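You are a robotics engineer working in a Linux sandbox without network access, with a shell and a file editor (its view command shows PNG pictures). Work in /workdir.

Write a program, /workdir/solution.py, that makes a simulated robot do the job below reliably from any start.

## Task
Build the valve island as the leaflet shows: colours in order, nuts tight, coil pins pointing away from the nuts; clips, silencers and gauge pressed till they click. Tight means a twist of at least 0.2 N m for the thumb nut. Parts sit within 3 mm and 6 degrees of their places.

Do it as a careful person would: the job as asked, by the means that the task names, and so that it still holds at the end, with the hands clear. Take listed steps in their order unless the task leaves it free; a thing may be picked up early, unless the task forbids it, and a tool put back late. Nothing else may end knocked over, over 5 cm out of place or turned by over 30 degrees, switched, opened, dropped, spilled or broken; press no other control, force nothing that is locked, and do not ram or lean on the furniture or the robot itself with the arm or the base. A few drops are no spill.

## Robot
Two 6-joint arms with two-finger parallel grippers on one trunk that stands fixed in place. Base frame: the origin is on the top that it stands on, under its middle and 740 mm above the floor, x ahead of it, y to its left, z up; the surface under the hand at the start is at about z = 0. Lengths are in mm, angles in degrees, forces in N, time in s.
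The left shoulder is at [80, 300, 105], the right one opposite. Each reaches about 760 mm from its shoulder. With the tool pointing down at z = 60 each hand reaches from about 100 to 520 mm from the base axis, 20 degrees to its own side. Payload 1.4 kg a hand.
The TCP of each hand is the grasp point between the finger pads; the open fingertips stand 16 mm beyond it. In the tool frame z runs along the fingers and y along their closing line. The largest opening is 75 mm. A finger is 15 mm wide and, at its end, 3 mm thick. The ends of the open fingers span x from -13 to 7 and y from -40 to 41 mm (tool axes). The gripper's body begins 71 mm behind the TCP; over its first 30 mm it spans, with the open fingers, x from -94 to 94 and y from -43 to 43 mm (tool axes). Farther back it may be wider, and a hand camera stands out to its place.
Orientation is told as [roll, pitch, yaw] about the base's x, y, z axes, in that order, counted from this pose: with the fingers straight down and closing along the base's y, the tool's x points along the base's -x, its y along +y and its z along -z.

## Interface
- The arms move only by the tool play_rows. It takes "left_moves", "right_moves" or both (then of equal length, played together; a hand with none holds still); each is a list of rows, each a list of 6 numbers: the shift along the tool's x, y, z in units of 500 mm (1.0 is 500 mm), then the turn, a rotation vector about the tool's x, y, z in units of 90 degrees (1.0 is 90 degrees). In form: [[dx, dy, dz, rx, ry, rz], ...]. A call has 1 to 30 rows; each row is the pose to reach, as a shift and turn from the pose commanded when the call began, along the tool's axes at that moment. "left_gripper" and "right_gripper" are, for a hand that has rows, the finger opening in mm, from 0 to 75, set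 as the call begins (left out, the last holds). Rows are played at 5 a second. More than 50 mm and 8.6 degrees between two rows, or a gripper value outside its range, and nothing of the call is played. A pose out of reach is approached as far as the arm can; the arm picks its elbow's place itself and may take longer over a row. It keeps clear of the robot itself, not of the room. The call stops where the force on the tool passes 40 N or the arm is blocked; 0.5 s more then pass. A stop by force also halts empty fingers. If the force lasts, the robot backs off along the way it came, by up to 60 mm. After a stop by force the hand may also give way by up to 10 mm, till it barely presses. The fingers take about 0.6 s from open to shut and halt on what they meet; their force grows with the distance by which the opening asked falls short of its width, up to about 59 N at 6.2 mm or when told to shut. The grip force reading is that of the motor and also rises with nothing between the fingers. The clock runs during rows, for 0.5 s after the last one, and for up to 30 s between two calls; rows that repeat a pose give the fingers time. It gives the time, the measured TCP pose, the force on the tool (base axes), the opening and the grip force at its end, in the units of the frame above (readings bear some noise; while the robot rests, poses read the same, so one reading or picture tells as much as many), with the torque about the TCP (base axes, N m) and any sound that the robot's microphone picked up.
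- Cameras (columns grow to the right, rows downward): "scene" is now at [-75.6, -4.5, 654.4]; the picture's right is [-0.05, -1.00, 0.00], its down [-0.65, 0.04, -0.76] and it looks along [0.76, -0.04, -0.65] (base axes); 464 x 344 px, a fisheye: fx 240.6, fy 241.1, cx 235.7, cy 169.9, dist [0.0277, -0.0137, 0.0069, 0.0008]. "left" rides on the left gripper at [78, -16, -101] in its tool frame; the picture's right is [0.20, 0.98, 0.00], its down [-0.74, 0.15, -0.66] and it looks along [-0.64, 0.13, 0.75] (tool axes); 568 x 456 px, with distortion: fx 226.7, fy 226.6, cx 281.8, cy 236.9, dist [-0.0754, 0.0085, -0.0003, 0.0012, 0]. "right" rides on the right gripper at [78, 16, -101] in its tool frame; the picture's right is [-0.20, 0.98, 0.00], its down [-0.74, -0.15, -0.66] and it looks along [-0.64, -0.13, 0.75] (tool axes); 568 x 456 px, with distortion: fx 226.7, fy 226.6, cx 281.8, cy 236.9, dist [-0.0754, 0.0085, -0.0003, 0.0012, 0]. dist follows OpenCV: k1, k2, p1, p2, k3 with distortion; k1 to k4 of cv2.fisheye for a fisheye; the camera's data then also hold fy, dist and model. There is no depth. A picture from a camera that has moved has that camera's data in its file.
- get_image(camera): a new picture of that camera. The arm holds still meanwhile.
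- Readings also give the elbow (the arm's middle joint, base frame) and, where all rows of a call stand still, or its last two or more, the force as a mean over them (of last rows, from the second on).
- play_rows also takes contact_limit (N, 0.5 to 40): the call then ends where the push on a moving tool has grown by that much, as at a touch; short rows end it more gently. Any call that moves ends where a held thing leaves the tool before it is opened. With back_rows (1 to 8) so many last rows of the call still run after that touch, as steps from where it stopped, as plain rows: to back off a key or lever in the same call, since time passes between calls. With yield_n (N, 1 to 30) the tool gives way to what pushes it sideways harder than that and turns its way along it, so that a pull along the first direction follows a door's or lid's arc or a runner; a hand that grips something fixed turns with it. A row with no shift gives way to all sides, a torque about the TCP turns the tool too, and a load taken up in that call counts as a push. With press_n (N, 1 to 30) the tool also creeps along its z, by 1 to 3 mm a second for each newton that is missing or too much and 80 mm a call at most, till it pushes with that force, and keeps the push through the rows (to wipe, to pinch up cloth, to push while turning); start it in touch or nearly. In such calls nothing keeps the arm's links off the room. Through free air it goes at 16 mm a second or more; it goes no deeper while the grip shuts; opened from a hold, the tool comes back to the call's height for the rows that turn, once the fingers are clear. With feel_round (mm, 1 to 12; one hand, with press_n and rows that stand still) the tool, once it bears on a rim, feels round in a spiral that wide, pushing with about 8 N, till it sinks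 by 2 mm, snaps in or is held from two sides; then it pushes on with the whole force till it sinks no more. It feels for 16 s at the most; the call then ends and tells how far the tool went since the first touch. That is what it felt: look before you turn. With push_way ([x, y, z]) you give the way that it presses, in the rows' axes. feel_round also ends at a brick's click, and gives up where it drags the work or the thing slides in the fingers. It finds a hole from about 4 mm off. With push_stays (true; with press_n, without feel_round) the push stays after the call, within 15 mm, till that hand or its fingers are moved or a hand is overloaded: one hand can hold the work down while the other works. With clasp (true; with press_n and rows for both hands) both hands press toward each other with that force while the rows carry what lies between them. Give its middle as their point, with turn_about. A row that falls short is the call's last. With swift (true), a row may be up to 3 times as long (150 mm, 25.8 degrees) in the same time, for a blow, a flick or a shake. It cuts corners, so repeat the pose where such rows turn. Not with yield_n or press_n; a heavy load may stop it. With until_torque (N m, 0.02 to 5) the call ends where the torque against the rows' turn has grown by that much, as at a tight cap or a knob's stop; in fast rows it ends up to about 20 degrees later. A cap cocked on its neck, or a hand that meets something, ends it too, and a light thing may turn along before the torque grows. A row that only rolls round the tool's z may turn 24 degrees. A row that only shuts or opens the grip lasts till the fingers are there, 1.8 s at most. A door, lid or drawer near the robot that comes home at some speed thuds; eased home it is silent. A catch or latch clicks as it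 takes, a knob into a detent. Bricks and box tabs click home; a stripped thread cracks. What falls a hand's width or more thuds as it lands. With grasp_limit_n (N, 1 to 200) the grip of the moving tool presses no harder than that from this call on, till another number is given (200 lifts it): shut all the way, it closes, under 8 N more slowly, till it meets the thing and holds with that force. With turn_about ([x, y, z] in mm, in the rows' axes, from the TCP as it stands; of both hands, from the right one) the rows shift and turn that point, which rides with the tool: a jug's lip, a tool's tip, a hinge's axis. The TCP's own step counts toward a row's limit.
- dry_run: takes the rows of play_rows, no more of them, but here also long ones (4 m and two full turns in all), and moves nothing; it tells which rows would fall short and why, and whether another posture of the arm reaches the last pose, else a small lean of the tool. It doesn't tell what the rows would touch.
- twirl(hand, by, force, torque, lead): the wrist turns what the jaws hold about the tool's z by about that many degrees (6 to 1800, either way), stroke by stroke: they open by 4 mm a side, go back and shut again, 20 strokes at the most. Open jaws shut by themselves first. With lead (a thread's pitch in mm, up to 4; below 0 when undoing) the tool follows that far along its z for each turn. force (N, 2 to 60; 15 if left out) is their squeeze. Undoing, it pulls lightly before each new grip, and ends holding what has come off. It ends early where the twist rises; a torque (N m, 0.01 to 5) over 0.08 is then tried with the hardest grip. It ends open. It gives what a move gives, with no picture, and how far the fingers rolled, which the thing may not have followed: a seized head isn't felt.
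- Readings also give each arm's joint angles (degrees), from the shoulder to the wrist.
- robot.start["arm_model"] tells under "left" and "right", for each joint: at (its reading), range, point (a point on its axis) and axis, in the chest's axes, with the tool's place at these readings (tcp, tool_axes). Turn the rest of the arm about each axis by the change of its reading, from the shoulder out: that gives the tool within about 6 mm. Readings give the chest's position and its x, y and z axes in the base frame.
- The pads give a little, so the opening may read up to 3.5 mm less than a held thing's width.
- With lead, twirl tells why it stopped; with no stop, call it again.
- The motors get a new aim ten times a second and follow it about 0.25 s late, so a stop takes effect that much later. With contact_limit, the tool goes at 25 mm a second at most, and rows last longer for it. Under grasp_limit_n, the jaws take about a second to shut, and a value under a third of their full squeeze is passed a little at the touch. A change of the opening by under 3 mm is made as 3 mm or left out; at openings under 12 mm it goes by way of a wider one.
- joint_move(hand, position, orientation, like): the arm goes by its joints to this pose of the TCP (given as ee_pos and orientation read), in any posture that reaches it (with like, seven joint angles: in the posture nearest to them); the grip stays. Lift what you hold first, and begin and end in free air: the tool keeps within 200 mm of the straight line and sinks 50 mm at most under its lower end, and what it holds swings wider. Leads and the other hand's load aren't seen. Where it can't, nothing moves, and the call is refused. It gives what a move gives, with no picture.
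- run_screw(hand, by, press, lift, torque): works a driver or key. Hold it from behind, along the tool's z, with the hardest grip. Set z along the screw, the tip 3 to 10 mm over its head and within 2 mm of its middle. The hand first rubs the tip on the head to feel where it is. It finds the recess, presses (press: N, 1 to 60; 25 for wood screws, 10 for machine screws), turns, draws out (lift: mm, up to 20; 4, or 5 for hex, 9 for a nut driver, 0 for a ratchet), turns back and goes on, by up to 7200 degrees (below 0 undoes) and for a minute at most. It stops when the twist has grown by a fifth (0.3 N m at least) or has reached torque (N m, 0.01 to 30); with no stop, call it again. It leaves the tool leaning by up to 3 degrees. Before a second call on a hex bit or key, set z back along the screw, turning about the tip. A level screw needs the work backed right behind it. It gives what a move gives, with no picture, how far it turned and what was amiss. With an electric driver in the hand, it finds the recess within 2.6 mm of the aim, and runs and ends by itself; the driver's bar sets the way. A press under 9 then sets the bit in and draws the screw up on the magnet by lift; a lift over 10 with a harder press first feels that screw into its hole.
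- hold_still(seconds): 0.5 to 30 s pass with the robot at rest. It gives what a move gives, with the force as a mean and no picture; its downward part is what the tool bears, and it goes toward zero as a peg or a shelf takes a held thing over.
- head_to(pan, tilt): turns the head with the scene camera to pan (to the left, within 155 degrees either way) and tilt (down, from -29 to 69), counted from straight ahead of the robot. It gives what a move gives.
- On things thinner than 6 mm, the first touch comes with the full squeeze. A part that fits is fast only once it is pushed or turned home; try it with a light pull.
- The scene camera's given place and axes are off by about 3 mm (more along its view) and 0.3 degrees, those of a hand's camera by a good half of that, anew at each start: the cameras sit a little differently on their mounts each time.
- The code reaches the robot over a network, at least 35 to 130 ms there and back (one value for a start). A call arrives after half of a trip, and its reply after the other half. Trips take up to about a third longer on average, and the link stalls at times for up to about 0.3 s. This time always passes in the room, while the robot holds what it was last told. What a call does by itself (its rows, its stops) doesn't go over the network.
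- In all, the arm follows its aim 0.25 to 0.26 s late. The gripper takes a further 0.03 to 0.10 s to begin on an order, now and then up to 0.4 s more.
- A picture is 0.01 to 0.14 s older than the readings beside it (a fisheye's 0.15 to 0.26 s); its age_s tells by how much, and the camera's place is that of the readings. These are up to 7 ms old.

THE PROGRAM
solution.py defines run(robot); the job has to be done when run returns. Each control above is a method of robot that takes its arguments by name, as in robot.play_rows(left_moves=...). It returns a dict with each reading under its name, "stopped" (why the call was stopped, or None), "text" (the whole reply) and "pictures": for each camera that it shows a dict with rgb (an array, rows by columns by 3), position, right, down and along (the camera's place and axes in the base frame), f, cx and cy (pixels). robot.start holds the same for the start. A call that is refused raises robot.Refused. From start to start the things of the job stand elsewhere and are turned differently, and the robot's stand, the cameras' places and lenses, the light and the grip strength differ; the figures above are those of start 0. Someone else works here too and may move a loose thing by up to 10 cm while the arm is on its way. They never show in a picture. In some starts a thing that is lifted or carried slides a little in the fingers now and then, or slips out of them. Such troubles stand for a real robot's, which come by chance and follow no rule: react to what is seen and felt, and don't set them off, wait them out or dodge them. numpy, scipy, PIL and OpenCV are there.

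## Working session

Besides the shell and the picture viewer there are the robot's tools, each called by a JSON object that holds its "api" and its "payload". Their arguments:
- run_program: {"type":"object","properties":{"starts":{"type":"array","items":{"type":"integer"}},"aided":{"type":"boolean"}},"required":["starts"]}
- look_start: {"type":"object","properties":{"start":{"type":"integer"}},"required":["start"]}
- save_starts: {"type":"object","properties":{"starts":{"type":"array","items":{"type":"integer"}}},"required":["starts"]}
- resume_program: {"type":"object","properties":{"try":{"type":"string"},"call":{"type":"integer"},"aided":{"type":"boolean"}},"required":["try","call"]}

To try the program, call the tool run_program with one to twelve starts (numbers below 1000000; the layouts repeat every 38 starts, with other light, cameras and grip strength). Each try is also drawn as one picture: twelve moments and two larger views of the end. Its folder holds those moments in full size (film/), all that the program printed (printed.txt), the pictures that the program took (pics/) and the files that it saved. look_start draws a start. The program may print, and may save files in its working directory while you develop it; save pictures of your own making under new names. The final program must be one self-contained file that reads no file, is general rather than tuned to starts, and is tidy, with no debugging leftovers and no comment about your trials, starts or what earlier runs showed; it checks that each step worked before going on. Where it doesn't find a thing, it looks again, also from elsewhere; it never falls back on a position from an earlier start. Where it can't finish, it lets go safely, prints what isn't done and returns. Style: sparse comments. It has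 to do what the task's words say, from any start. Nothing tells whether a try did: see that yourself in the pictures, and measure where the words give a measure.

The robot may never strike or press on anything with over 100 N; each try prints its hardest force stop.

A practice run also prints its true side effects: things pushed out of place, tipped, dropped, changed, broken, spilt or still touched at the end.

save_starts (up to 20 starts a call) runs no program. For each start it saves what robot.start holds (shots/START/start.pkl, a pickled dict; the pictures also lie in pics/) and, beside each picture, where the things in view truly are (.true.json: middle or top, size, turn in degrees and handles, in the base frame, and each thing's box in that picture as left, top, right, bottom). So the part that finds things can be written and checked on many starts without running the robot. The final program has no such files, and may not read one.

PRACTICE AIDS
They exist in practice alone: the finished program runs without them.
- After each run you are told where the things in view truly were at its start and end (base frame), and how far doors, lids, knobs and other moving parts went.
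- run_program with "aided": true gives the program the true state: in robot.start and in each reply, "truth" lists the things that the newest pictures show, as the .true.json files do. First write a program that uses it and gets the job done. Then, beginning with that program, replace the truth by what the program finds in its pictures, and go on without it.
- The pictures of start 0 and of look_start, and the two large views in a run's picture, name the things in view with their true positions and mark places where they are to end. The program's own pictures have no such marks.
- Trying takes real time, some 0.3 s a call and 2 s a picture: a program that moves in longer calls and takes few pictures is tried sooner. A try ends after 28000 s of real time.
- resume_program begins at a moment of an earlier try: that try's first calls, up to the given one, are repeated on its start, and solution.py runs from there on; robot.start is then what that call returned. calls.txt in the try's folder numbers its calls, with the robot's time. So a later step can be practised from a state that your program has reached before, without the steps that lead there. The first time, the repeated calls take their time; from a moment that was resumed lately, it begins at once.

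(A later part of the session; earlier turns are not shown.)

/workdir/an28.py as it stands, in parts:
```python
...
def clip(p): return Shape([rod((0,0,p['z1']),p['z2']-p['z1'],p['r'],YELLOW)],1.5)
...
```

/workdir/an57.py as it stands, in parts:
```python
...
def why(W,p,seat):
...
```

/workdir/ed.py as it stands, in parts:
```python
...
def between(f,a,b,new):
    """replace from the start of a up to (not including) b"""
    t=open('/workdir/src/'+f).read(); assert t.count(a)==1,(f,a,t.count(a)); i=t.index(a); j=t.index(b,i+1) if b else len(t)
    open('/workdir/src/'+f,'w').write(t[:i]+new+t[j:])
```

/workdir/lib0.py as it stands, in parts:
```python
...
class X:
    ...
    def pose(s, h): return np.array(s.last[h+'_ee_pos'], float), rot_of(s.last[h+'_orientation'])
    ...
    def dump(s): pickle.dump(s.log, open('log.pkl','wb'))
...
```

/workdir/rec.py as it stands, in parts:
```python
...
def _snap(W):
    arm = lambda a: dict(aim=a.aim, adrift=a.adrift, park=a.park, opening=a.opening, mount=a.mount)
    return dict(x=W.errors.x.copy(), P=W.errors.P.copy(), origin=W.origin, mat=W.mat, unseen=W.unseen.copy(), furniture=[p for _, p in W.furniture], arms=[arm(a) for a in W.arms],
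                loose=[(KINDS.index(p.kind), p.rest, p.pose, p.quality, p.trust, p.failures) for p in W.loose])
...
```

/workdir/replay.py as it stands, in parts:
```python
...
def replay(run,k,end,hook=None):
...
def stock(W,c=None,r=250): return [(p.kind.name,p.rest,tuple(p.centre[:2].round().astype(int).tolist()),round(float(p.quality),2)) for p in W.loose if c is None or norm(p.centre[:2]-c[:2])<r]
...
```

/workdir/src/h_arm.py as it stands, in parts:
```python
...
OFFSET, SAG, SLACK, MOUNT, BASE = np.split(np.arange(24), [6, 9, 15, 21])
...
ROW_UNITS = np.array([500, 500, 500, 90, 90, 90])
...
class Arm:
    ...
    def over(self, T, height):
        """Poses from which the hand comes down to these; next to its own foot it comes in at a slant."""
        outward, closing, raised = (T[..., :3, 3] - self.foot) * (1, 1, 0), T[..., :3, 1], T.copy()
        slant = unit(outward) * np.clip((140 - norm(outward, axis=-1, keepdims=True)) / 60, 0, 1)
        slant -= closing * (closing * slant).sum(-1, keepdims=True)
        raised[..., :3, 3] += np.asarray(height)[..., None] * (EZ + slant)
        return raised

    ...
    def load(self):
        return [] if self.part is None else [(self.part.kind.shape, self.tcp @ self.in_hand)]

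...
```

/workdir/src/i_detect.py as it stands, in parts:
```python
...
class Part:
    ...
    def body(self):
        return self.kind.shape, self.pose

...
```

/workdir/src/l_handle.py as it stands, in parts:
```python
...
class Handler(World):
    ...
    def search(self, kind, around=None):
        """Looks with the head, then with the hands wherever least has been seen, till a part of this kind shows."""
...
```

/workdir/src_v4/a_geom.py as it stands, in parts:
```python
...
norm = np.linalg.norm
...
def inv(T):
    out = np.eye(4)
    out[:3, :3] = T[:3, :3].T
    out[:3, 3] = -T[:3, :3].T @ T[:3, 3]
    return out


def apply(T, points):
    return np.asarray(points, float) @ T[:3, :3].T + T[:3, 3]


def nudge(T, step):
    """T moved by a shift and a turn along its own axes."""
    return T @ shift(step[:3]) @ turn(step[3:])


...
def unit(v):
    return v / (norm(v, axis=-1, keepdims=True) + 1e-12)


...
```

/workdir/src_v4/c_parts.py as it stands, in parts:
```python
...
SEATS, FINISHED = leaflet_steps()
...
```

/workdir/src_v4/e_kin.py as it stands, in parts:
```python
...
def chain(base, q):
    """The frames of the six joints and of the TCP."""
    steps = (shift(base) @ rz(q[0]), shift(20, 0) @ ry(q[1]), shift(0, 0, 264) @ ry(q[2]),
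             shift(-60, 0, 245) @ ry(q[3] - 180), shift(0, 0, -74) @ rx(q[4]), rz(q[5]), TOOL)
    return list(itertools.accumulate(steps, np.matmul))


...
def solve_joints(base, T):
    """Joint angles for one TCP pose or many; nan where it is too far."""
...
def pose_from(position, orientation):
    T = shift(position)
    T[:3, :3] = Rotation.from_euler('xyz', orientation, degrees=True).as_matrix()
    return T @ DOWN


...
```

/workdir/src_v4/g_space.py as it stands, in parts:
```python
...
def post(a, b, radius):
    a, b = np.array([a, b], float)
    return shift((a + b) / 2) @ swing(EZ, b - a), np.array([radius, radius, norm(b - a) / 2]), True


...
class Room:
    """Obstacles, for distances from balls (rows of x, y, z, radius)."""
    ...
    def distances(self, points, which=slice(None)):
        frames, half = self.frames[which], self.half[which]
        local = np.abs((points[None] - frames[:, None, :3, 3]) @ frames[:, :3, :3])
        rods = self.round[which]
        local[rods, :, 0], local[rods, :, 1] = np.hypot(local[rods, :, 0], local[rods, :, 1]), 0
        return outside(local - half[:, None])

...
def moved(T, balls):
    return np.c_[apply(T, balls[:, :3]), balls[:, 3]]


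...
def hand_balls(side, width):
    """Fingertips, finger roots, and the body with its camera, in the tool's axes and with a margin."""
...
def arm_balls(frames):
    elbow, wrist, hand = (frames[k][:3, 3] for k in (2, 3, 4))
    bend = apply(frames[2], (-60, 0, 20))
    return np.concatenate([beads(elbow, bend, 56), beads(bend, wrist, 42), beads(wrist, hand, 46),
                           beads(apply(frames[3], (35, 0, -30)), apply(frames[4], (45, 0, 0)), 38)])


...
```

View /workdir/v/a.png

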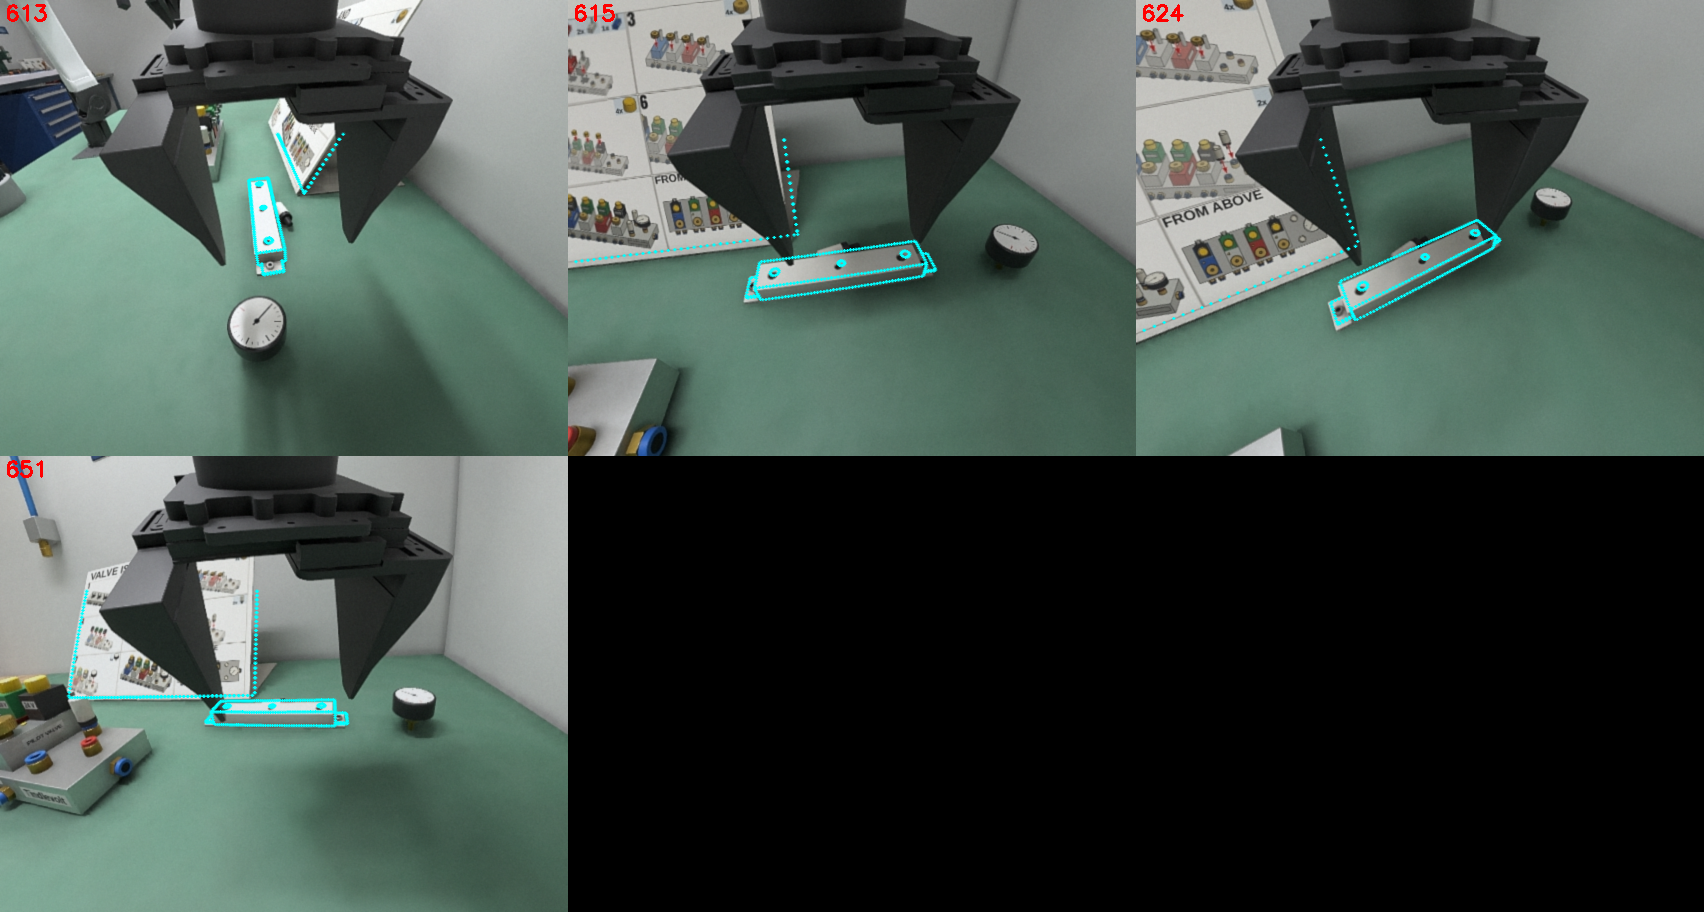

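```bash
cd /workdir && python an46.py 018_start210 617 626 >/dev/null; cp v/a.png v/b.png; python an46.py 018_start210 613 615 617 624 626 651; grep -n "RAIL\|LEAFLET" src/f_bench.py src/c_parts.py | head -20; cat src/f_bench.py | sed -n 1,30p
```

```text
src/f_bench.py:65:    spread = spread_about(inv(LEAFLET_LEAN), (25, 25, 1, 0.3, 0.7, 3))
src/f_bench.py:66:    fits = [Fit(view, LEAFLET, manifold @ shift(x, y, 4) @ LEAFLET_LEAN, spread, reaches=(6, 4, 3, 2))
src/f_bench.py:72:    fits = [Fit(view, RAIL, pose @ shift(0, y), [12, 12, 1, 0.1, 0.1, 5], reaches=(3, 2, 1.5))
src/f_bench.py:73:            for pose in guess_poses(view, RAIL, 19.0, range(-10, 11, 5)) for y in (-16, 0, 16)]
src/c_parts.py:50:LEAFLET = Shape([box((0, 1), (-210.5, 210.5), (0, 300), WHITE)], 8)
src/c_parts.py:51:LEAFLET_FOOT, LEAFLET_LEAN = Shape([box((0, 184), (-212, 212), (-4, 0), STEEL)], 8), ry(30)
src/c_parts.py:52:RAIL = Shape([box((-15, 15), (-78, 78), (0, 19), WHITE), box((-11, 11), (-92, 92), (0, 2), WHITE)]


# ---------------------------------------------------------------- the bench

CELL, PLAN_X, PLAN_Y = 3.0, np.arange(-150, 800, 3.0), np.arange(-950, 950, 3.0)
SPOTS = np.array(list(itertools.product(range(-25, 700, 25), range(-900, 901, 25), [0.0])))


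def plan_view(view, z):
    """The picture as seen from above at height z (rows along x), and where it has data."""
    points = np.stack([*np.meshgrid(PLAN_X, PLAN_Y, indexing='ij'), np.full((len(PLAN_X), len(PLAN_Y)), z)], -1)
    pixels = view.pixels(points)
    return sample(view.rgb, pixels), view.inside(pixels)


def guess_poses(view, shape, z, yaws, count=3):
    """Likely poses of a shape that lies flat, from its look at height z."""
    plan = tone(plan_view(view, z)[0]).astype(np.float32)
    half = int(shape.radius / CELL) + 8
    grid = (np.stack(np.mgrid[-half:half + 1, -half:half + 1], -1) * CELL).reshape(-1, 2)
    eye = np.array([0, 0, 1e4])
    paint = shape.cast(eye, unit(np.c_[grid, np.full(len(grid), z)] - eye))[1].reshape(2 * half + 1, -1)
    look = tone(PAINT[np.where(paint == MIRROR, STEEL, paint)]).astype(np.float32)
    plan = cv2.copyMakeBorder(plan, half, half, half, half, cv2.BORDER_REPLICATE)
    found = []
    for yaw in yaws:
        turned = cv2.warpAffine(look, cv2.getRotationMatrix2D((half, half), float(yaw), 1), look.shape[:2],
                                borderMode=cv2.BORDER_REPLICATE)
        rows, columns = (np.flatnonzero((norm(turned - turned[0, 0], axis=2) > 0.05).any(k)) for k in (1, 0))
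        a, b = max(rows[0] - 8, 0), max(columns[0] - 8, 0)
```

```bash
cd /workdir && cat > an70.py <<'E'
from replay import *
from an57 import why
run,k,end=sys.argv[1],int(sys.argv[2]),int(sys.argv[3])
W=replay('runs/018_start'+run,k,end); seat=SEATS[k]
print(stock(W)); print('mat',W.mat.ravel(),[P[:3,3].round() for _,P in W.furniture],'base',[W.errors.x[a.first+BASE].round(1) for a in W.arms])
for p in [p for p in W.loose if p.kind is seat.kind]:
    print(p.centre,p.pose[:3,2],p.failures); why(W,p,seat)
pickle.dump((run,k,_snap(W)),open(f'v/case{run}.pkl','wb'))
E
python an70.py 201 17 736; python an70.py 210 17 615; python an70.py 204 14 735;  python an70.py 202 15 675
```

```text
stop end
[('gauge', 0, (447, -271), 0.88), ('silencer', 0, (627, -636), 0.77)]
mat [ -40.  738. -848.  358.] [array([ 541., -243.,    4.]), array([ 467., -525.,    1.])] base [array([ 8.8, -6.3, -2.1]), array([ 0.6, -6.9,  2.5])]
[ 626.55 -635.69    8.63] [-0.72 -0.69 -0.  ] 1
   right q [-21.  74.  26.  55. -26. 136.] lim -18.4 J6 own 213.4 lean 35 w 47.0 room 11.9 11.9
   right q [-21.  74.  26.  55. -26. 136.] lim -18.4 J6 own 213.4 lean 35 w 47.0 room 11.9 11.9
   right q [ -39.   77.   18.   63.   21. -138.] lim -19.6 J6 own 199.8 lean 30 w 17.6 room 15.0 15.0
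stop end
[('silencer', 1, (28, 193), 0.37), ('silencer', 0, (56, 191), 0.23), ('gauge', 0, (444, -298), 0.79), ('silencer', 0, (483, -135), 0.53)]
mat [ -40.  735. -461.  760.] [array([511., 122.,   3.]), array([ 457., -133.,   -1.])] base [array([  7.3, -17. ,  -0.6]), array([-12. , -12.7,  -1.9])]
[ 27.52 193.17  23.55] [-0. -0.  1.] 0
   left q [-145.   14.  131.   77.    9.  -32.] lim 2.6 J1 own 7.1 lean 39 w 17.6 room 12.9 14.7
   left q [-143.    9.  132.   76.    8.  -34.] lim 4.6 J1 own 6.4 lean 34 w 17.6 room 13.4 15.0
   left q [-147.   18.  130.   78.   11.  -30.] lim 0.9 J1 own 7.8 lean 43 w 17.6 room 12.3 14.3
   left q [-139.   25.  125.   81.    8.  -24.] lim 7.2 J4 own 5.7 lean 48 w 17.6 room 10.8 12.6
   right q [ 87.  25. 102.   8.  16.  -4.] lim 61.4 J1 own 229.9 lean -43 w 17.6 room -22.3 -22.3
   right q [87. 28. 95. 18. 16. -3.] lim 61.4 J1 own 234.1 lean -39 w 17.6 room -17.8 -17.8
   right q [ 87.  23. 109.  -2.  15.  -6.] lim 61.4 J1 own 227.3 lean -48 w 17.6 room -25.9 -25.9
   right q [87. 32. 87. 27. 16. -1.] lim 60.9 J4 own 227.6 lean -34 w 17.6 room -12.6 -12.6
[ 56.05 191.07   9.01] [-1.    0.02 -0.  ] 0
   left q [-127.   12.  134.   67.   10.  -15.] lim 21.0 J1 own -3.1 lean 35 w 17.6 room -8.3 -7.6
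   left q [-133.    4.  139.   64.   12.  -21.] lim 14.5 J1 own -7.2 lean 30 w 17.6 room -8.2 -4.0
   left q [-135.   10.  137.   66.   13.  -19.] lim 13.3 J1 own -7.2 lean 35 w 17.6 room -8.2 -4.2
   left q [-120.  -17.  146.   60.    4.  -25.] lim 26.1 J3 own -7.8 lean 10 w 17.6 room -7.5 -7.6
   right q [85. 31. 96. 17. 17. 22.] lim 63.1 J1 own 236.7 lean -40 w 47.0 room -4.0 -4.0
   right q [85. 31. 96. 17. 17. 22.] lim 63.1 J1 own 236.7 lean -40 w 47.0 room -4.0 -4.0
   right q [86. 34. 89. 26. 15. 23.] lim 62.3 J1 own 241.0 lean -35 w 47.0 room -8.2 -8.2
   right q [86. 34. 89. 26. 15. 23.] lim 62.3 J1 own 241.0 lean -35 w 47.0 room -8.2 -8.2
[ 483.32 -135.18    8.64] [-0.27  0.96  0.  ] 0
   left q [-44.  46.  72.  23.  -4.  -4.] lim 48.0 J3 own 254.4 lean -40 w 17.6 room -8.6 -9.2
   left q [-46.  46.  72.  23.   5.   6.] lim 47.7 J3 own 254.0 lean -40 w 17.6 room -8.6 -9.2
   left q [-42.  47.  69.  26. -13. -16.] lim 45.2 J3 own 250.3 lean -40 w 17.6 room -9.6 -9.6
   left q [-40.  50.  63.  32. -21. -27.] lim 39.1 J3 own 241.2 lean -40 w 17.6 room -8.6 -9.2
   right q [ 23.  25. 103.  17.  -4.  -6.] lim 69.5 J3 own 230.9 lean -35 w 47.0 room -6.6 -6.6
   right q [ 23.  25. 103.  17.  -4.  -6.] lim 69.5 J3 own 230.9 lean -35 w 47.0 room -6.6 -6.6
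   right q [ 21.  25. 103.  17.   4.   5.] lim 69.5 J3 own 226.4 lean -35 w 47.0 room -9.3 -9.3
   right q [ 21.  25. 103.  17.   4.   5.] lim 69.5 J3 own 226.4 lean -35 w 47.0 room -9.3 -9.3
stop end
[('silencer', 0, (473, -165), 0.37), ('silencer', 0, (474, -214), 0.3), ('silencer', 0, (475, -269), 0.34), ('silencer', 1, (550, -201), 0.21), ('silencer', 1, (619, -200), 0.23), ('gauge', 0, (601, -289), 0.72), ('clip', 0, (171, -320), 0.92), ('gauge', 1, (159, -432), 0.26), ('silencer', 0, (287, -235), 0.72), ('silencer', 0, (386, -163), 0.61), ('clip', 0, (71, 7), 0.77)]
mat [ -40.  741. -542.  658.] [array([528.,  -1.,   2.]), array([ 461., -223.,    1.])] base [array([12.9, -4.1,  2.2]), array([21.1, -0.4, -7.1])]
[ 171.03 -319.55    6.26] [0. 0. 1.] 0
   left q [-81.  69.  27.  50.   3.   4.] lim 2.7 J3 own 177.6 lean -35 w 20 room 11.9 11.9
   left q [-73.  63.  44.  50. -17. 116.] lim 1.7 J6 own 218.4 lean 24 w 20 room 15.0 15.0
   left q [-74.  66.  35.  57. -12. 117.] lim 1.0 J6 own 209.3 lean 19 w 20 room 14.0 14.0
   left q [-80.  71.  23.  52.  -7. -10.] lim -1.4 J3 own 167.7 lean -35 w 20 room 15.0 15.0
   right q [-22.   4. 135.  69.  -1. -28.] lim 19.0 J4 own 32.7 lean 24 w 20 room 15.0 15.0
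   right q [-20.  -1. 137.  68.  -3. -30.] lim 20.3 J4 own 27.7 lean 19 w 20 room 15.0 15.0
   right q [-31.   3. 137.  69.   2. -34.] lim 19.1 J4 own 25.9 lean 24 w 20 room 12.2 10.2
   right q [-18.  -6. 139.  67.  -5. -32.] lim 21.4 J4 own 23.0 lean 15 w 20 room 15.0 15.0
[71.22  6.77  6.68] [-0.  0.  1.] 0
   left q [-91.   5. 124.  38.   8.  32.] lim 47.8 J3 own 102.3 lean -15 w 20 room -31.3 -31.3
   left q [-80.   7. 122.  40. -11.  24.] lim 47.7 J4 own 103.7 lean -5 w 20 room -2.7 -8.1
   left q [-87.   4. 125.  41. -17. -59.] lim 46.9 J3 own 110.0 lean -20 w 20 room -45.7 -45.7
   left q [-91.   5. 123.  41.  11.  47.] lim 46.8 J4 own 128.2 lean -15 w 20 room -29.8 -29.8
   right q [ 83.   7. 121.  38.   9. -23.] lim 49.6 J4 own 109.4 lean -10 w 20 room -6.0 -11.2
   right q [ 94.   5. 122.  39. -14. -45.] lim 48.9 J4 own 135.9 lean -20 w 20 room -35.6 -35.6
   right q [ 83.   4. 123.  38.   5. -51.] lim 48.6 J3 own 134.0 lean -5 w 20 room -29.2 -29.2
   right q [ 94.   4. 123.  35. -10. -30.] lim 48.5 J3 own 105.9 lean -20 w 20 room -35.5 -35.5
stop end
[('silencer', 0, (400, -532), 0.4), ('silencer', 0, (311, -465), 0.83), ('gauge', 0, (478, -454), 0.82), ('silencer', 0, (381, -607), 0.84), ('clip', 0, (5, -360), 0.7)]
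mat [ -40.  696. -791.  415.] [array([ 485., -190.,    4.]), array([ 419., -472.,    2.])] base [array([ 8. , -3.1, -1.4]), array([-6.4,  3. ,  3.9])]
[   5.3  -359.76    6.59] [0. 0. 1.] 2
   left q [-88.  67.  37.  47. -15. 128.] lim -10.1 J6 own 224.5 lean 29 w 20 room -58.1 -58.1
   left q [-87.  64.  46.  38. -20. 128.] lim -10.1 J6 own 234.0 lean 34 w 20 room -59.0 -59.0
   left q [-102.   67.   37.   46.   15. -129.] lim -10.6 J6 own 225.1 lean 29 w 20 room -91.3 -91.3
   left q [-103.   64.   47.   37.   20. -129.] lim -10.6 J6 own 234.6 lean 34 w 20 room -95.0 -95.0
   right q [-146.    8.  138.   67.    1.  -28.] lim 2.3 J1 own 7.9 lean 29 w 20 room 6.7 5.6
   right q [-144.    3.  140.   66.   -0.  -30.] lim 4.4 J1 own 6.9 lean 24 w 20 room 6.8 5.7
   right q [-141.   -3.  142.   65.   -2.  -32.] lim 6.9 J1 own 5.9 lean 19 w 20 room 6.9 5.9
   right q [-138.   -8.  144.   64.   -3.  -35.] lim 9.7 J1 own 4.9 lean 15 w 20 room 7.1 6.1Traceback (most recent call last):
  File "/workdir/an70.py", line 8, in <module>
    pickle.dump((run,k,_snap(W)),open(f'v/case{run}.pkl','wb'))
                       ^^^^^
NameError: name '_snap' is not defined
Traceback (most recent call last):
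  File "/workdir/an70.py", line 8, in <module>
    pickle.dump((run,k,_snap(W)),open(f'v/case{run}.pkl','wb'))
                       ^^^^^
NameError: name '_snap' is not defined
Traceback (most recent call last):
  File "/workdir/an70.py", line 8, in <module>
    pickle.dump((run,k,_snap(W)),open(f'v/case{run}.pkl','wb'))
                       ^^^^^
NameError: name '_snap' is not defined
Traceback (most recent call last):
  File "/workdir/an70.py", line 8, in <module>
    pickle.dump((run,k,_snap(W)),open(f'v/case{run}.pkl','wb'))
                       ^^^^^
NameError: name '_snap' is not defined
```

```bash
cd /workdir && python an46.py 018_start201 736 738 740 748 750 763; grep -n "STAND" src/*.py | head; sed -n '/^STAND/,+6p' src/c_parts.py; cat src/e_kin.py; python - <<'E'
import pickle
log,notes=pickle.load(open('runs/018_start204/log.pkl','rb'))
for i in (737,748,764,775,777,789,801,813):
    o=log[i][2]; h='left' if 'left_moves' in log[i][1] else 'right'
    print(i,[l[:260] for l in o['text'].splitlines() if 'out of reach' in l or 'stopped' in l],o[h+'_ee_pos'],o[h+'_orientation'],o[h+'_joint angles'],o[h+'_width'])
E
```

```text
src/c_parts.py:54:STAND = Shape([rod((0, 0, 0), 25, 52, DARK), rod((0, 0, 0), 520, 24, DARK, ry(-12)[:3, 2])]
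src/j_world.py:35:        return [(self.island, self.manifold), (STAND, np.eye(4)), *self.furniture, *feet]
STAND = Shape([rod((0, 0, 0), 25, 52, DARK), rod((0, 0, 0), 520, 24, DARK, ry(-12)[:3, 2])]
              + [box((22, 98), (y - 102, y + 102), (0, 8), DARK) for y in (-300, 300)]
              + [rod((60, y, 0), 135, 40, DARK) for y in (-300, 300)], 40)


class Kind:
    """A sort of part. rests: how it can lie, the usual ways first.


# ---------------------------------------------------------------- arm geometry

DOWN = np.diag([-1.0, 1.0, -1.0, 1.0])
TOOL = DOWN @ shift(44.0, 0.0, 166.3)
AXES = (2, 1, 1, 1, 0, 2)
LINKS = np.array([(0, 0, 0), (20, 0, 0), (0, 0, 264), (-60, 0, 245), (0, 0, -74), (0, 0, 0)])
LOWEST, HIGHEST = np.array([-148, -88, 24, -88, -82, -118.0]), np.array([148, 118, 172, 88, 82, 118.0])


def chain(base, q):
    """The frames of the six joints and of the TCP."""
    steps = (shift(base) @ rz(q[0]), shift(20, 0) @ ry(q[1]), shift(0, 0, 264) @ ry(q[2]),
             shift(-60, 0, 245) @ ry(q[3] - 180), shift(0, 0, -74) @ rx(q[4]), rz(q[5]), TOOL)
    return list(itertools.accumulate(steps, np.matmul))


def jacobian(frames):
    """Shift (mm) and turn (degrees) of the TCP in base axes, for a degree at each joint."""
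    axes = np.array([f[:3, k] for f, k in zip(frames, AXES)])
    arms = frames[6][:3, 3] - np.array([f[:3, 3] for f in frames[:6]])
    return np.r_[np.radians(np.cross(axes, arms)).T, axes.T]


def solve_joints(base, T):
    """Joint angles for one TCP pose or many; nan where it is too far."""
    x, y, z = np.moveaxis(T[..., :3, :] @ (-44.0, 0.0, -166.3, 1.0) - base, -1, 0)
    heading, R = np.arctan2(y, x), np.moveaxis(T[..., :3, :3] * (-1, 1, -1), (-2, -1), (0, 1))
    ahead, left = np.cos(heading) * R[0] + np.sin(heading) * R[1], np.cos(heading) * R[1] - np.sin(heading) * R[0]
    pitch = np.arctan2(ahead[2], R[2, 2])
    out, up = np.hypot(x, y) - 20 + 74 * np.sin(pitch), z + 74 * np.cos(pitch)
    fore = np.hypot(60, 245)
    cosine = (out * out + up * up - 264 ** 2 - fore ** 2) / (2 * 264 * fore)
    bend = np.arccos(np.where(np.abs(cosine) <= 1, cosine, np.nan))
    lean = np.arctan2(out, up) - np.arctan2(fore * np.sin(bend), 264 + fore * cosine)
    elbow = bend + np.arctan2(60, 245)
    return np.degrees(np.stack([heading, lean, elbow, pitch + np.pi - lean - elbow, -np.arcsin(np.clip(left[2], -1, 1)),
                                np.arctan2(left[0], left[1])], -1))


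def pose_from(position, orientation):
    T = shift(position)
    T[:3, :3] = Rotation.from_euler('xyz', orientation, degrees=True).as_matrix()
    return T @ DOWN


def orientation_of(T):
    return Rotation.from_matrix((T @ DOWN)[:3, :3]).as_euler('xyz', degrees=True).tolist()
737 ["left hand out of reach, approached as far as the arm can: row 5 (row 5: the arm would meet the robot's body; short by 7.0 mm and 3.0 degrees)"] [75.7, 5.5, 60.4] [1.1, -40.1, -162.5] [72.6, 4.4, 0.0, 117.4, 56.6, 49.9, -88.9] 41.8
748 ["stopped in row 16 (left hand): the arm was blocked (arm near the robot's body); the commanded pose is now the measured one"] [66.8, 1.4, 88.5] [0.8, -45.6, -176.1] [72.0, 12.1, 0.0, 104.2, 76.5, 45.9, -109.0] 41.8
764 ["right hand out of reach, approached as far as the arm can: row 4 (row 4: the arm would meet the robot's body; short by 10.0 mm and 2.0 degrees)"] [79.3, 18.3, 61.9] [-3.6, -39.7, 175.8] [73.3, 13.4, 0.0, 106.6, 65.7, 50.5, -103.2] 41.8
775 ["right hand out of reach, approached as far as the arm can: row 30 (row 30: the arm would meet the robot's body; short by 22.0 mm and 0.0 degrees)"] [61.2, 4.5, 77.1] [-4.4, -45.3, 162.8] [73.2, 1.7, 0.0, 118.3, 53.5, 44.9, -85.1] 41.8
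777 ["right hand out of reach, approached as far as the arm can: row 1 (row 1: the arm would meet the robot's body; short by 31.0 mm and 1.0 degrees)"] [60.7, 5.2, 76.9] [-4.5, -45.4, 162.9] [73.3, 1.7, 0.0, 118.4, 53.1, 44.9, -84.9] 41.8
789 ["left hand out of reach, approached as far as the arm can: row 22 (row 22: the arm would meet the robot's body; short by 9.0 mm and 0.0 degrees)"] [62.2, 9.2, 71.2] [0.8, 36.1, 28.6] [62.2, 3.2, 0.0, 127.7, 49.5, 53.9, 90.4] 41.8
801 ["left hand out of reach, approached as far as the arm can: row 14 (row 14: the arm would meet the robot's body; short by 8.0 mm and 0.0 degrees)"] [60.3, 12.3, 70.4] [-0.9, -46.2, -152.5] [71.9, -2.0, 0.0, 123.8, 49.7, 44.4, -77.4] 41.8
813 ["right hand out of reach, approached as far as the arm can: row 2 (row 2: the arm would meet the robot's body; short by 13.0 mm and 1.0 degrees)"] [61.7, 12.4, 68.6] [-4.3, -44.2, 177.6] [74.0, 12.3, 0.0, 107.9, 67.1, 46.1, -104.9] 41.8
```

View /workdir/v/a.png

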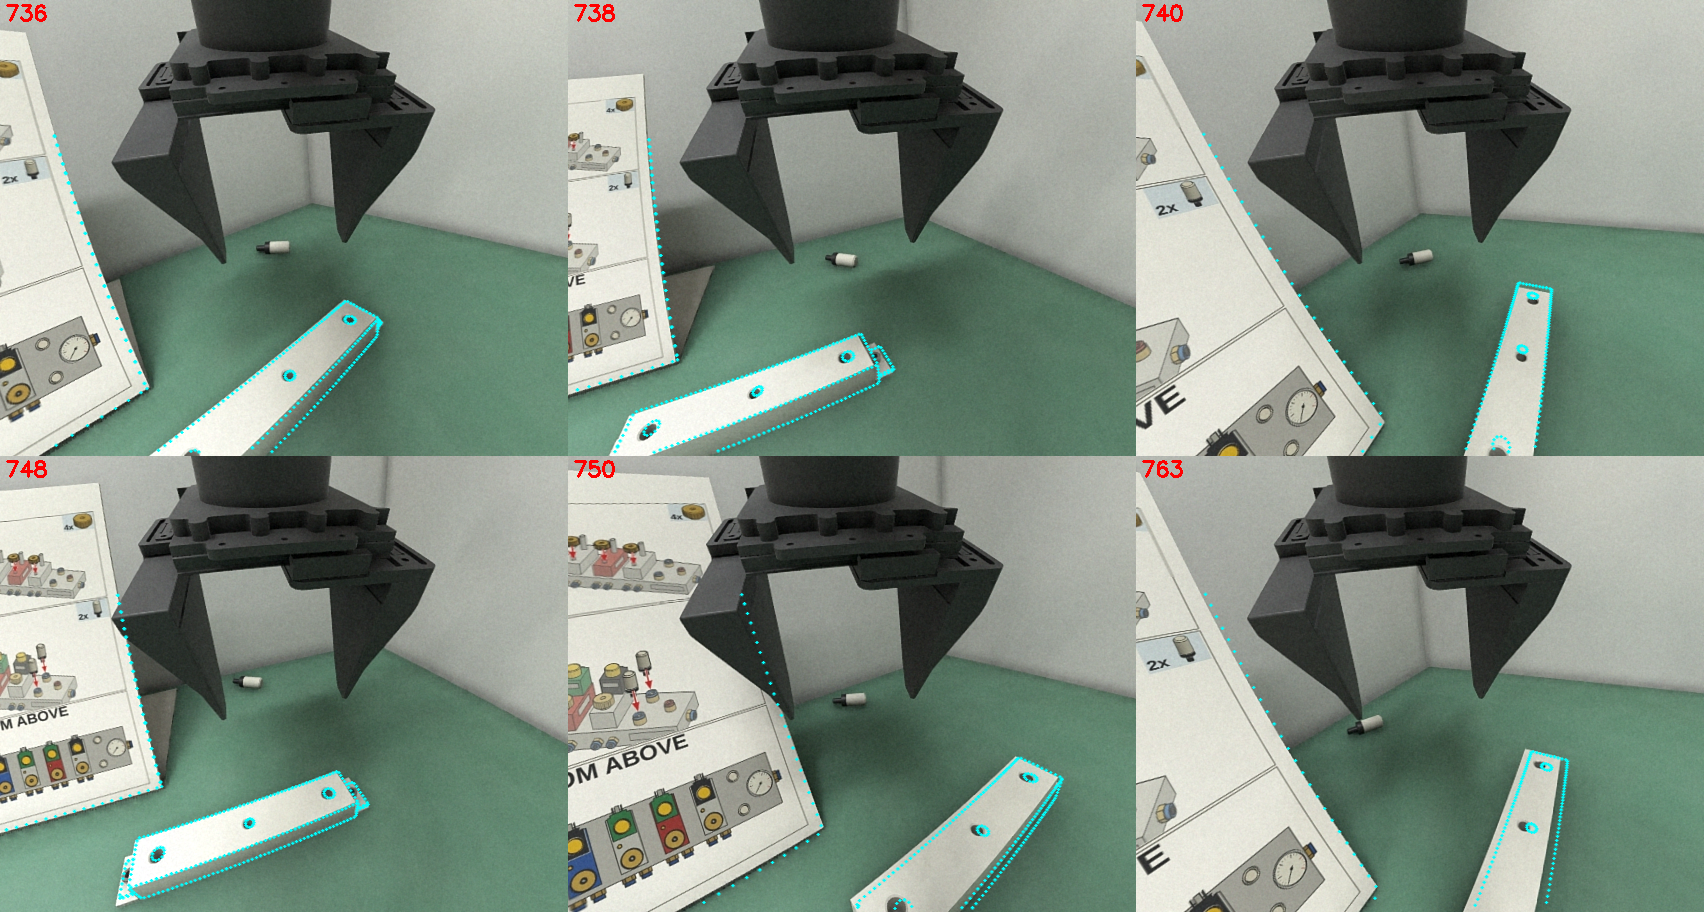

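```bash
cd /workdir && ls; cat > an71.py <<'E'
"""all calls stopped by 'the robot's body': nearest hand point to the mast in reading space"""
from dev import *
import pickle,glob,sys
rows=[]
for run in sorted(glob.glob('runs/01[5-8]_*')):
    try: log,notes=pickle.load(open(run+'/log.pkl','rb'))
    except Exception: continue
    for i,(n,k,o) in enumerate(log):
        if n!='play_rows' or 'refused' in o: continue
        h='left' if 'left_moves' in k else 'right'; side=1 if h=='left' else -1
        T=pose_from(o[h+'_ee_pos'],o[h+'_orientation']); hit="robot's body" in o['text']
        if norm(T[:2,3])>220: continue
        q=solve_joints(np.array([60,300.*side,105]),T); F=chain(np.array([60,300.*side,105]),q)
        groups=[moved(T,b) for b in hand_balls(side,round(o[h+'_width']))]+[arm_balls(F)+[0,0,0,6]]
        R=Room([post((0,0,0),(-25,0,330),54)]); best=[]
        for g,b in enumerate(groups):
            d=R.distances(b[:,:3])[0]-b[:,3]; j=d.argmin(); best.append((d[j],g,b[j].round(),apply(inv(T),b[j,:3]).round()))
        b=min(best,key=lambda b:b[0])
        if hit or b[0]<22: rows.append((run[5:],i,h[0],hit,round(b[0],1),b[1],b[2],b[3],[round(x[0]) for x in best]))
for r in rows: print(*r)
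E
python an71.py 2>&1 | tail -60
```

```text
an1.py
an10.py
an11.py
an12.py
an13.py
an14.py
an15.py
an16.py
an17.py
an18.py
an19.py
an2.py
an20.py
an21.py
an22.py
an23.py
an24.py
an25.py
an26.py
an27.py
an28.py
an29.py
an3.py
an30.py
an31.py
an32.py
an33.py
an34.py
an35.py
an36.py
an4.py
an40.py
an41.py
an42.py
an43.py
an44.py
an45.py
an46.py
an47.py
an48.py
an49.py
an5.py
an50.py
an51.py
an52.py
an53.py
an54.py
an55.py
an56.py
an57.py
an58.py
an59.py
an6.py
an60.py
an61.py
an62.py
an63.py
an64.py
an65.py
an66.py
an67.py
an68.py
an69.py
an7.py
an70.py
an8.py
an9.py
build.py
cal.pkl
cam0.py
col.pkl
dev.py
e1.py
e2.py
e3.py
ed.py
fall.pkl
kin_chk.py
lay.pkl
lib0.py
lint.py
logs
man.pkl
man38.pkl
man_cams.pkl
mock0.py
pics
rec.py
replay.py
runs
self.pkl
sh.py
shots
solution.py
src
src_v1
src_v2
src_v3
src_v4
start0
tools.py
tr.py
v
x1.py
x2.py
x3.py
x4.py
x5.py
x6.py
018_start204 775 r True -7.9 0 [ 39. -12.  70.   0.] [-7. 24. 14.] [-8, -5, -1, 55]
018_start204 777 r True -8.6 0 [ 39. -12.  70.   0.] [-7. 24. 14.] [-9, -6, -2, 54]
018_start204 778 r False -5.3 0 [41. -6. 98.  0.] [-7. 24. 14.] [-5, -4, 0, 57]
018_start204 789 l True -4.2 0 [39. 24. 64.  0.] [ 6. 24. 14.] [-4, 20, 1, 100]
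018_start204 790 l False 4.4 0 [ 42.  21. 161.   0.] [ 6. 24. 14.] [4, 28, 9, 109]
018_start204 801 l True -5.1 0 [38. 24. 65.  0.] [ -7. -21.  14.] [-5, -1, 3, 59]
018_start204 802 l False 2.0 0 [ 38.  25. 161.   0.] [ -7. -24.  14.] [2, 7, 11, 68]
018_start204 812 r False 1.4 0 [48.  7. 98.  0.] [ -7. -21.  14.] [1, 2, 5, 59]
018_start204 813 r True -3.9 0 [45. -7. 62.  0.] [-7. 21. 14.] [-4, -2, 1, 55]
018_start204 815 r False 3.4 0 [ 49.   1. 119.   0.] [-7. 24. 14.] [3, 4, 8, 63]
018_start205 750 r False 18.8 2 [ 84.  34. 141.  28.] [  84.   17. -108.] [106, 96, 19, 92]
018_start205 751 r False 19.5 2 [ 85.  34. 141.  28.] [  84.   17. -108.] [106, 97, 20, 93]
018_start205 753 r False 15.3 2 [ 83.  33. 110.  28.] [  84.   17. -108.] [104, 94, 15, 88]
018_start205 754 r False 14.5 2 [ 83.  33. 103.  28.] [  84.   17. -108.] [104, 93, 15, 87]
018_start205 755 r False 14.4 2 [ 83.  33. 104.  28.] [  84.   17. -108.] [102, 92, 14, 87]
018_start205 756 r False 17.7 2 [ 84.  33. 140.  28.] [  84.   17. -108.] [105, 96, 18, 91]
018_start205 757 r False 21.6 2 [ 80.  35. 238.  28.] [  84.   17. -108.] [68, 75, 22, 112]
018_start205 759 r False 21.2 2 [ 79.  35. 240.  28.] [  84.   17. -108.] [69, 75, 21, 112]
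018_start206 387 l False 15.2 2 [ 77.  14. 255.  28.] [  84.  -17. -108.] [64, 72, 15, 110]
018_start206 389 l False 17.3 2 [ 79.  14. 254.  28.] [  84.  -17. -108.] [65, 73, 17, 111]
018_start206 390 l False 16.7 2 [ 81.  28. 177.  28.] [  84.  -17. -108.] [90, 95, 17, 118]
018_start206 392 l False 15.5 2 [ 83.  26. 143.  28.] [  84.  -17. -108.] [88, 92, 16, 116]
018_start206 393 l False 14.8 2 [ 83.  26. 143.  28.] [  84.  -17. -108.] [87, 92, 15, 116]
018_start206 394 l False 17.2 2 [ 82.  28. 180.  28.] [  84.  -17. -108.] [90, 95, 17, 118]
018_start206 441 l False 14.8 2 [ 78. -19. 230.  28.] [  84.  -17. -108.] [110, 112, 15, 114]
018_start206 478 l False 17.6 2 [ 81. -16. 229.  28.] [  84.  -17. -108.] [116, 118, 18, 117]
018_start207 452 l False 19.7 2 [ 69.  63. 157.  28.] [  84.  -17. -108.] [47, 34, 20, 49]
018_start207 454 l False 18.0 2 [ 67.  65. 122.  28.] [  84.  -17. -108.] [42, 29, 18, 46]
018_start207 455 l False 18.1 2 [ 67.  65. 122.  28.] [  84.  -17. -108.] [51, 37, 18, 46]
018_start207 456 l False 20.7 2 [ 67.  65. 158.  28.] [  84.  -17. -108.] [53, 40, 21, 48]
018_start207 752 l False 16.6 1 [ 58. -18. 156.   2.] [  6. -63. -55.] [29, 17, 32, 36]
018_start207 754 l False 19.2 3 [ 92.  13. 355.  48.] [  16.  -73. -307.] [78, 56, 60, 19]
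018_start207 756 l False 17.4 3 [ 94.  10. 332.  48.] [   6.  -71. -317.] [72, 51, 57, 17]
018_start207 757 l False 17.9 3 [ 95.  10. 334.  48.] [   5.  -71. -317.] [77, 55, 59, 18]
018_start207 758 l False 18.0 3 [ 95.  10. 332.  48.] [   5.  -71. -318.] [76, 54, 59, 18]
018_start207 759 l False 17.9 3 [ 95.   9. 332.  48.] [   5.  -71. -318.] [86, 65, 59, 18]
018_start207 760 l False 20.8 3 [ 94.  14. 353.  48.] [  14.  -73. -308.] [88, 67, 62, 21]
018_start208 125 r False 19.1 1 [ 58. -15. 201.   2.] [  6.  63. -70.] [33, 19, 34, 48]
018_start208 127 r False -2.6 2 [ 63. -28. 149.  28.] [  84.   17. -108.] [91, 81, -3, 80]
018_start208 129 r False -3.9 2 [ 65. -27. 116.  28.] [  84.   17. -108.] [90, 80, -4, 80]
018_start208 130 r False -4.4 2 [ 64. -27. 116.  28.] [  84.   17. -108.] [93, 82, -4, 80]
018_start208 131 r False -1.2 2 [ 65. -27. 149.  28.] [  84.   17. -108.] [95, 85, -1, 82]
018_start208 473 r False 16.4 2 [ 77.  33. 208.  28.] [  84.   17. -108.] [92, 86, 16, 87]
018_start208 475 r False 17.4 2 [ 78.  34. 209.  28.] [  84.   17. -108.] [94, 87, 17, 88]
018_start209 369 l False 21.0 1 [ 62.  20. 165.   2.] [-90. -24. -63.] [33, 21, 23, 74]
018_start209 371 l False 18.3 1 [ 62.  19. 132.   2.] [-90. -24. -63.] [30, 18, 20, 72]
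018_start209 372 l False 18.1 1 [ 64.   7. 131.   2.] [-90. -12. -63.] [29, 18, 21, 72]
018_start209 373 l False 21.5 1 [ 64.   7. 167.   2.] [-90. -13. -63.] [33, 22, 24, 76]
018_start209 751 r False 6.5 2 [ 66.  27. 245.  28.] [  84.   17. -108.] [51, 61, 6, 101]
018_start209 753 r False 7.8 2 [ 67.  28. 245.  28.] [  84.   17. -108.] [52, 60, 8, 101]
018_start210 115 l False 16.2 1 [ 43.  46. 154.   2.] [-90. -52. -63.] [51, 16, 23, 66]
018_start210 117 l False 14.7 1 [ 44.  46. 119.   2.] [-90. -52. -63.] [50, 15, 21, 65]
018_start210 118 l False 19.3 1 [ 54.  40. 119.   2.] [-90. -41. -63.] [54, 19, 21, 64]
018_start210 673 r False 13.7 1 [  5. -66. 212.   2.] [-92.  63. -70.] [63, 14, 17, 31]
018_start211 32 r False 16.8 2 [ 83. -27. 167.  28.] [  84.   17. -108.] [153, 127, 17, 80]
018_start211 62 r False 10.5 1 [ 44. -24. 231.   2.] [-90.  63. -63.] [32, 11, 26, 36]
018_start211 145 r False -17.9 3 [ 49. -45. 229.  44.] [ -81.  -26. -166.] [63, 11, -2, -18]
018_start211 147 r False -21.5 3 [ 48. -44. 195.  44.] [ -81.  -26. -166.] [59, 7, -6, -21]
018_start211 148 r False -22.4 3 [ 47. -44. 195.  44.] [ -81.  -26. -166.] [57, 3, -7, -22]
018_start211 149 r False -18.7 3 [ 48. -45. 232.  44.] [ -81.  -26. -166.] [59, 5, -4, -19]
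```

```bash
cd /workdir && sed -n '/def commands/,/yield/p' an25.py && head -c 700 runs/018_start204/calls.txt; ls runs/018_start204; ls runs/018_start204/pics | head -5; cat > an72.py <<'E'
from dev import *
import pickle,re
def aims(log):
    aim={}
    for i,(n,k,o) in enumerate(log):
        if 'refused' in o: continue
        if n=='joint_move': aim[k['hand']]=pose_from(k['position'],k['orientation'])
        if n=='play_rows':
            h='left' if 'left_moves' in k else 'right'
            if h in aim:
                P=[nudge(aim[h],np.array(r)*ROW_UNITS) for r in k[h+'_moves']]; yield i,h,P,o
                aim[h]=P[-1]
                if o['stopped']: aim={}
                elif 'out of reach' in o['text']: del aim[h]
for run in ('204','205','208','211','209'):
  log,_=pickle.load(open(f'runs/018_start{run}/log.pkl','rb')); low={}
  for i,h,P,o in aims(log):
    side=1 if h=='left' else -1
    m=re.search(r"row (\d+): the arm would meet the robot's body; short by ([\d.]+)",o['text']) or re.search(r"stopped in row (\d+).*near the robot's body()",o['text'])
    def near(T):
        out=[]
        for b in hand_balls(side,round(o[h+'_width'])):
            b=moved(T,b); d=np.hypot(b[:,0],b[:,1])-b[:,3]; j=d.argmin(); out.append((round(d[j]),b[j,:3].round().astype(int).tolist()))
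        return out
    if m:
        r=int(m[1])-1; print(run,i,h,'row',r+1,'short',m[2],'hit',near(P[r]),'\n        before',near(P[r-1]) if r else '')
    for T in P[:int(m[1])-1] if m else P:
        if norm(T[:2,3])<200:
            for g,(d,p) in enumerate(near(T)):
                key=(g,p[2]//40*40); low[key]=min(low.get(key,(999,)),(d,p))
  print(run,'passed',[(k,v[0]) for k,v in sorted(low.items()) if v[0]<62])
E
python an72.py
```

```text
def commands(log):
    """yield (i, side, list of commanded q per row, reading q, reply, args)"""
1 2.6 s head_to
2 3.7 s hold_still
3 3.7 s get_image
4 5.4 s head_to
5 6.5 s hold_still
6 6.5 s get_image
7 18.9 s joint_move
8 21.4 s play_rows
9 22.2 s joint_move
10 24.2 s play_rows
11 25.9 s head_to
12 26.9 s hold_still
13 26.9 s get_image
14 28.7 s head_to
15 29.7 s hold_still
16 29.7 s get_image
17 38.4 s play_rows
18 41.1 s play_rows
19 41.2 s get_image
20 52.5 s play_rows
21 52.6 s get_image
22 62.7 s play_rows
23 62.7 s get_image
24 67.2 s play_rows
25 67.2 s get_image
26 72.8 s play_rows
27 76.2 s play_rows
28 76.2 s get_image
29 87.5 s play_rows
30 87.6 s get_image
31 94.7 s play_rows
32 94.7 s get_image
33 100.1 s play_rows
34 100.2 s get_image
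35 112.7 s play_rows
36 116.1 s placalls.txt
film
film.png
log.pkl
pics
printed.txt
solution.py
trace.txt
000_left.json
000_left.png
000_right.json
000_right.png
000_scene.json
204 737 left row 5 short 7.0 hit [(51, [48, 17, 44]), (45, [43, 18, 158]), (48, [66, 23, 167])] 
        before [(63, [59, 20, 97]), (45, [43, 17, 164]), (47, [65, 21, 176])]
204 748 left row 16 short  hit [(49, [44, 20, 40]), (47, [43, 23, 153]), (46, [68, 9, 162])] 
        before [(49, [45, 19, 49]), (47, [43, 23, 162]), (46, [68, 9, 171])]
204 764 right row 4 short 10.0 hit [(47, [47, 3, 43]), (38, [39, -1, 156]), (41, [63, -1, 166])] 
        before [(71, [70, -8, 101]), (52, [53, -5, 167]), (54, [76, -5, 180])]
204 775 right row 30 short 22.0 hit [(35, [35, 2, 49]), (28, [29, -7, 162]), (31, [51, -16, 171])] 
        before [(36, [34, -14, 71]), (33, [31, -14, 185]), (36, [55, -20, 194])]
204 789 left row 22 short 9.0 hit [(43, [39, 18, 52]), (66, [59, 33, 85]), (42, [69, -12, 197])] 
        before [(43, [40, 17, 89]), (66, [59, 32, 121]), (43, [70, -13, 233])]
204 801 left row 14 short 8.0 hit [(41, [37, 17, 54]), (40, [36, 19, 167]), (43, [59, 27, 175])] 
        before [(41, [36, 19, 90]), (39, [37, 18, 204]), (43, [60, 26, 212])]
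204 813 right row 2 short 13.0 hit [(44, [43, 11, 60]), (35, [37, -3, 167]), (39, [60, -6, 177])] 
        before [(41, [39, -14, 68]), (38, [35, -18, 181]), (38, [60, -6, 191])]
204 passed [((0, 40), 36), ((0, 80), 39), ((0, 120), 41), ((0, 160), 58), ((1, 80), 54), ((1, 120), 41), ((1, 160), 33), ((1, 200), 35), ((1, 240), 36), ((1, 280), 53), ((2, 80), 52), ((2, 120), 53), ((2, 160), 36), ((2, 200), 39), ((2, 240), 39), ((2, 280), 39)]
205 passed [((2, 80), 60), ((2, 120), 61), ((2, 160), 59), ((2, 200), 58), ((2, 240), 58)]
208 passed [((1, 160), 57), ((2, 80), 39), ((2, 120), 38), ((2, 160), 42), ((2, 200), 43), ((2, 240), 38)]
211 passed [((1, 80), 50), ((1, 120), 51), ((1, 160), 50), ((1, 200), 47), ((1, 240), 61), ((2, 80), 39), ((2, 120), 41), ((2, 160), 42), ((2, 200), 43), ((2, 240), 59)]
209 passed [((1, 120), 61), ((1, 160), 61), ((2, 120), 61), ((2, 160), 61), ((2, 200), 57), ((2, 240), 43)]
```

```bash
cd /workdir && rm -rf src_v5 && cp -r src src_v5 && python - <<'E'
from ed import *
# approach at the end of the reach
between('h_arm.py',"    def over(self, T, height):","        slant -= closing","""    def over(self, T, height, reaching=False):
        \"\"\"Poses from which the hand comes down to these; aslant next to its own foot and when reaching far.\"\"\"
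        outward, closing, raised = (T[..., :3, 3] - self.foot) * (1, 1, 0), T[..., :3, 1], T.copy()
        distance = norm(outward, axis=-1)
        share = np.clip((140 - distance) / 60, 0, 1) - reaching * np.clip((distance - 590) / 45, 0, 1)
        slant = unit(outward) * share[..., None]
""")
E
sed -n '/def over/,/return raised/p' src/h_arm.py; cat ed.py
```

```text
    def over(self, T, height, reaching=False):
        """Poses from which the hand comes down to these; aslant next to its own foot and when reaching far."""
        outward, closing, raised = (T[..., :3, 3] - self.foot) * (1, 1, 0), T[..., :3, 1], T.copy()
        distance = norm(outward, axis=-1)
        share = np.clip((140 - distance) / 60, 0, 1) - reaching * np.clip((distance - 590) / 45, 0, 1)
        slant = unit(outward) * share[..., None]
        slant -= closing * (closing * slant).sum(-1, keepdims=True)
        raised[..., :3, 3] += np.asarray(height)[..., None] * (EZ + slant)
        return raised
def sub(f,a,b,n=1):
    t=open('/workdir/src/'+f).read(); assert t.count(a)>=1,(f,a); assert n==0 or t.count(a)==n,(f,a,t.count(a)); open('/workdir/src/'+f,'w').write(t.replace(a,b))
def between(f,a,b,new):
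    """replace from the start of a up to (not including) b"""
    t=open('/workdir/src/'+f).read(); assert t.count(a)==1,(f,a,t.count(a)); i=t.index(a); j=t.index(b,i+1) if b else len(t)
    open('/workdir/src/'+f,'w').write(t[:i]+new+t[j:])
```

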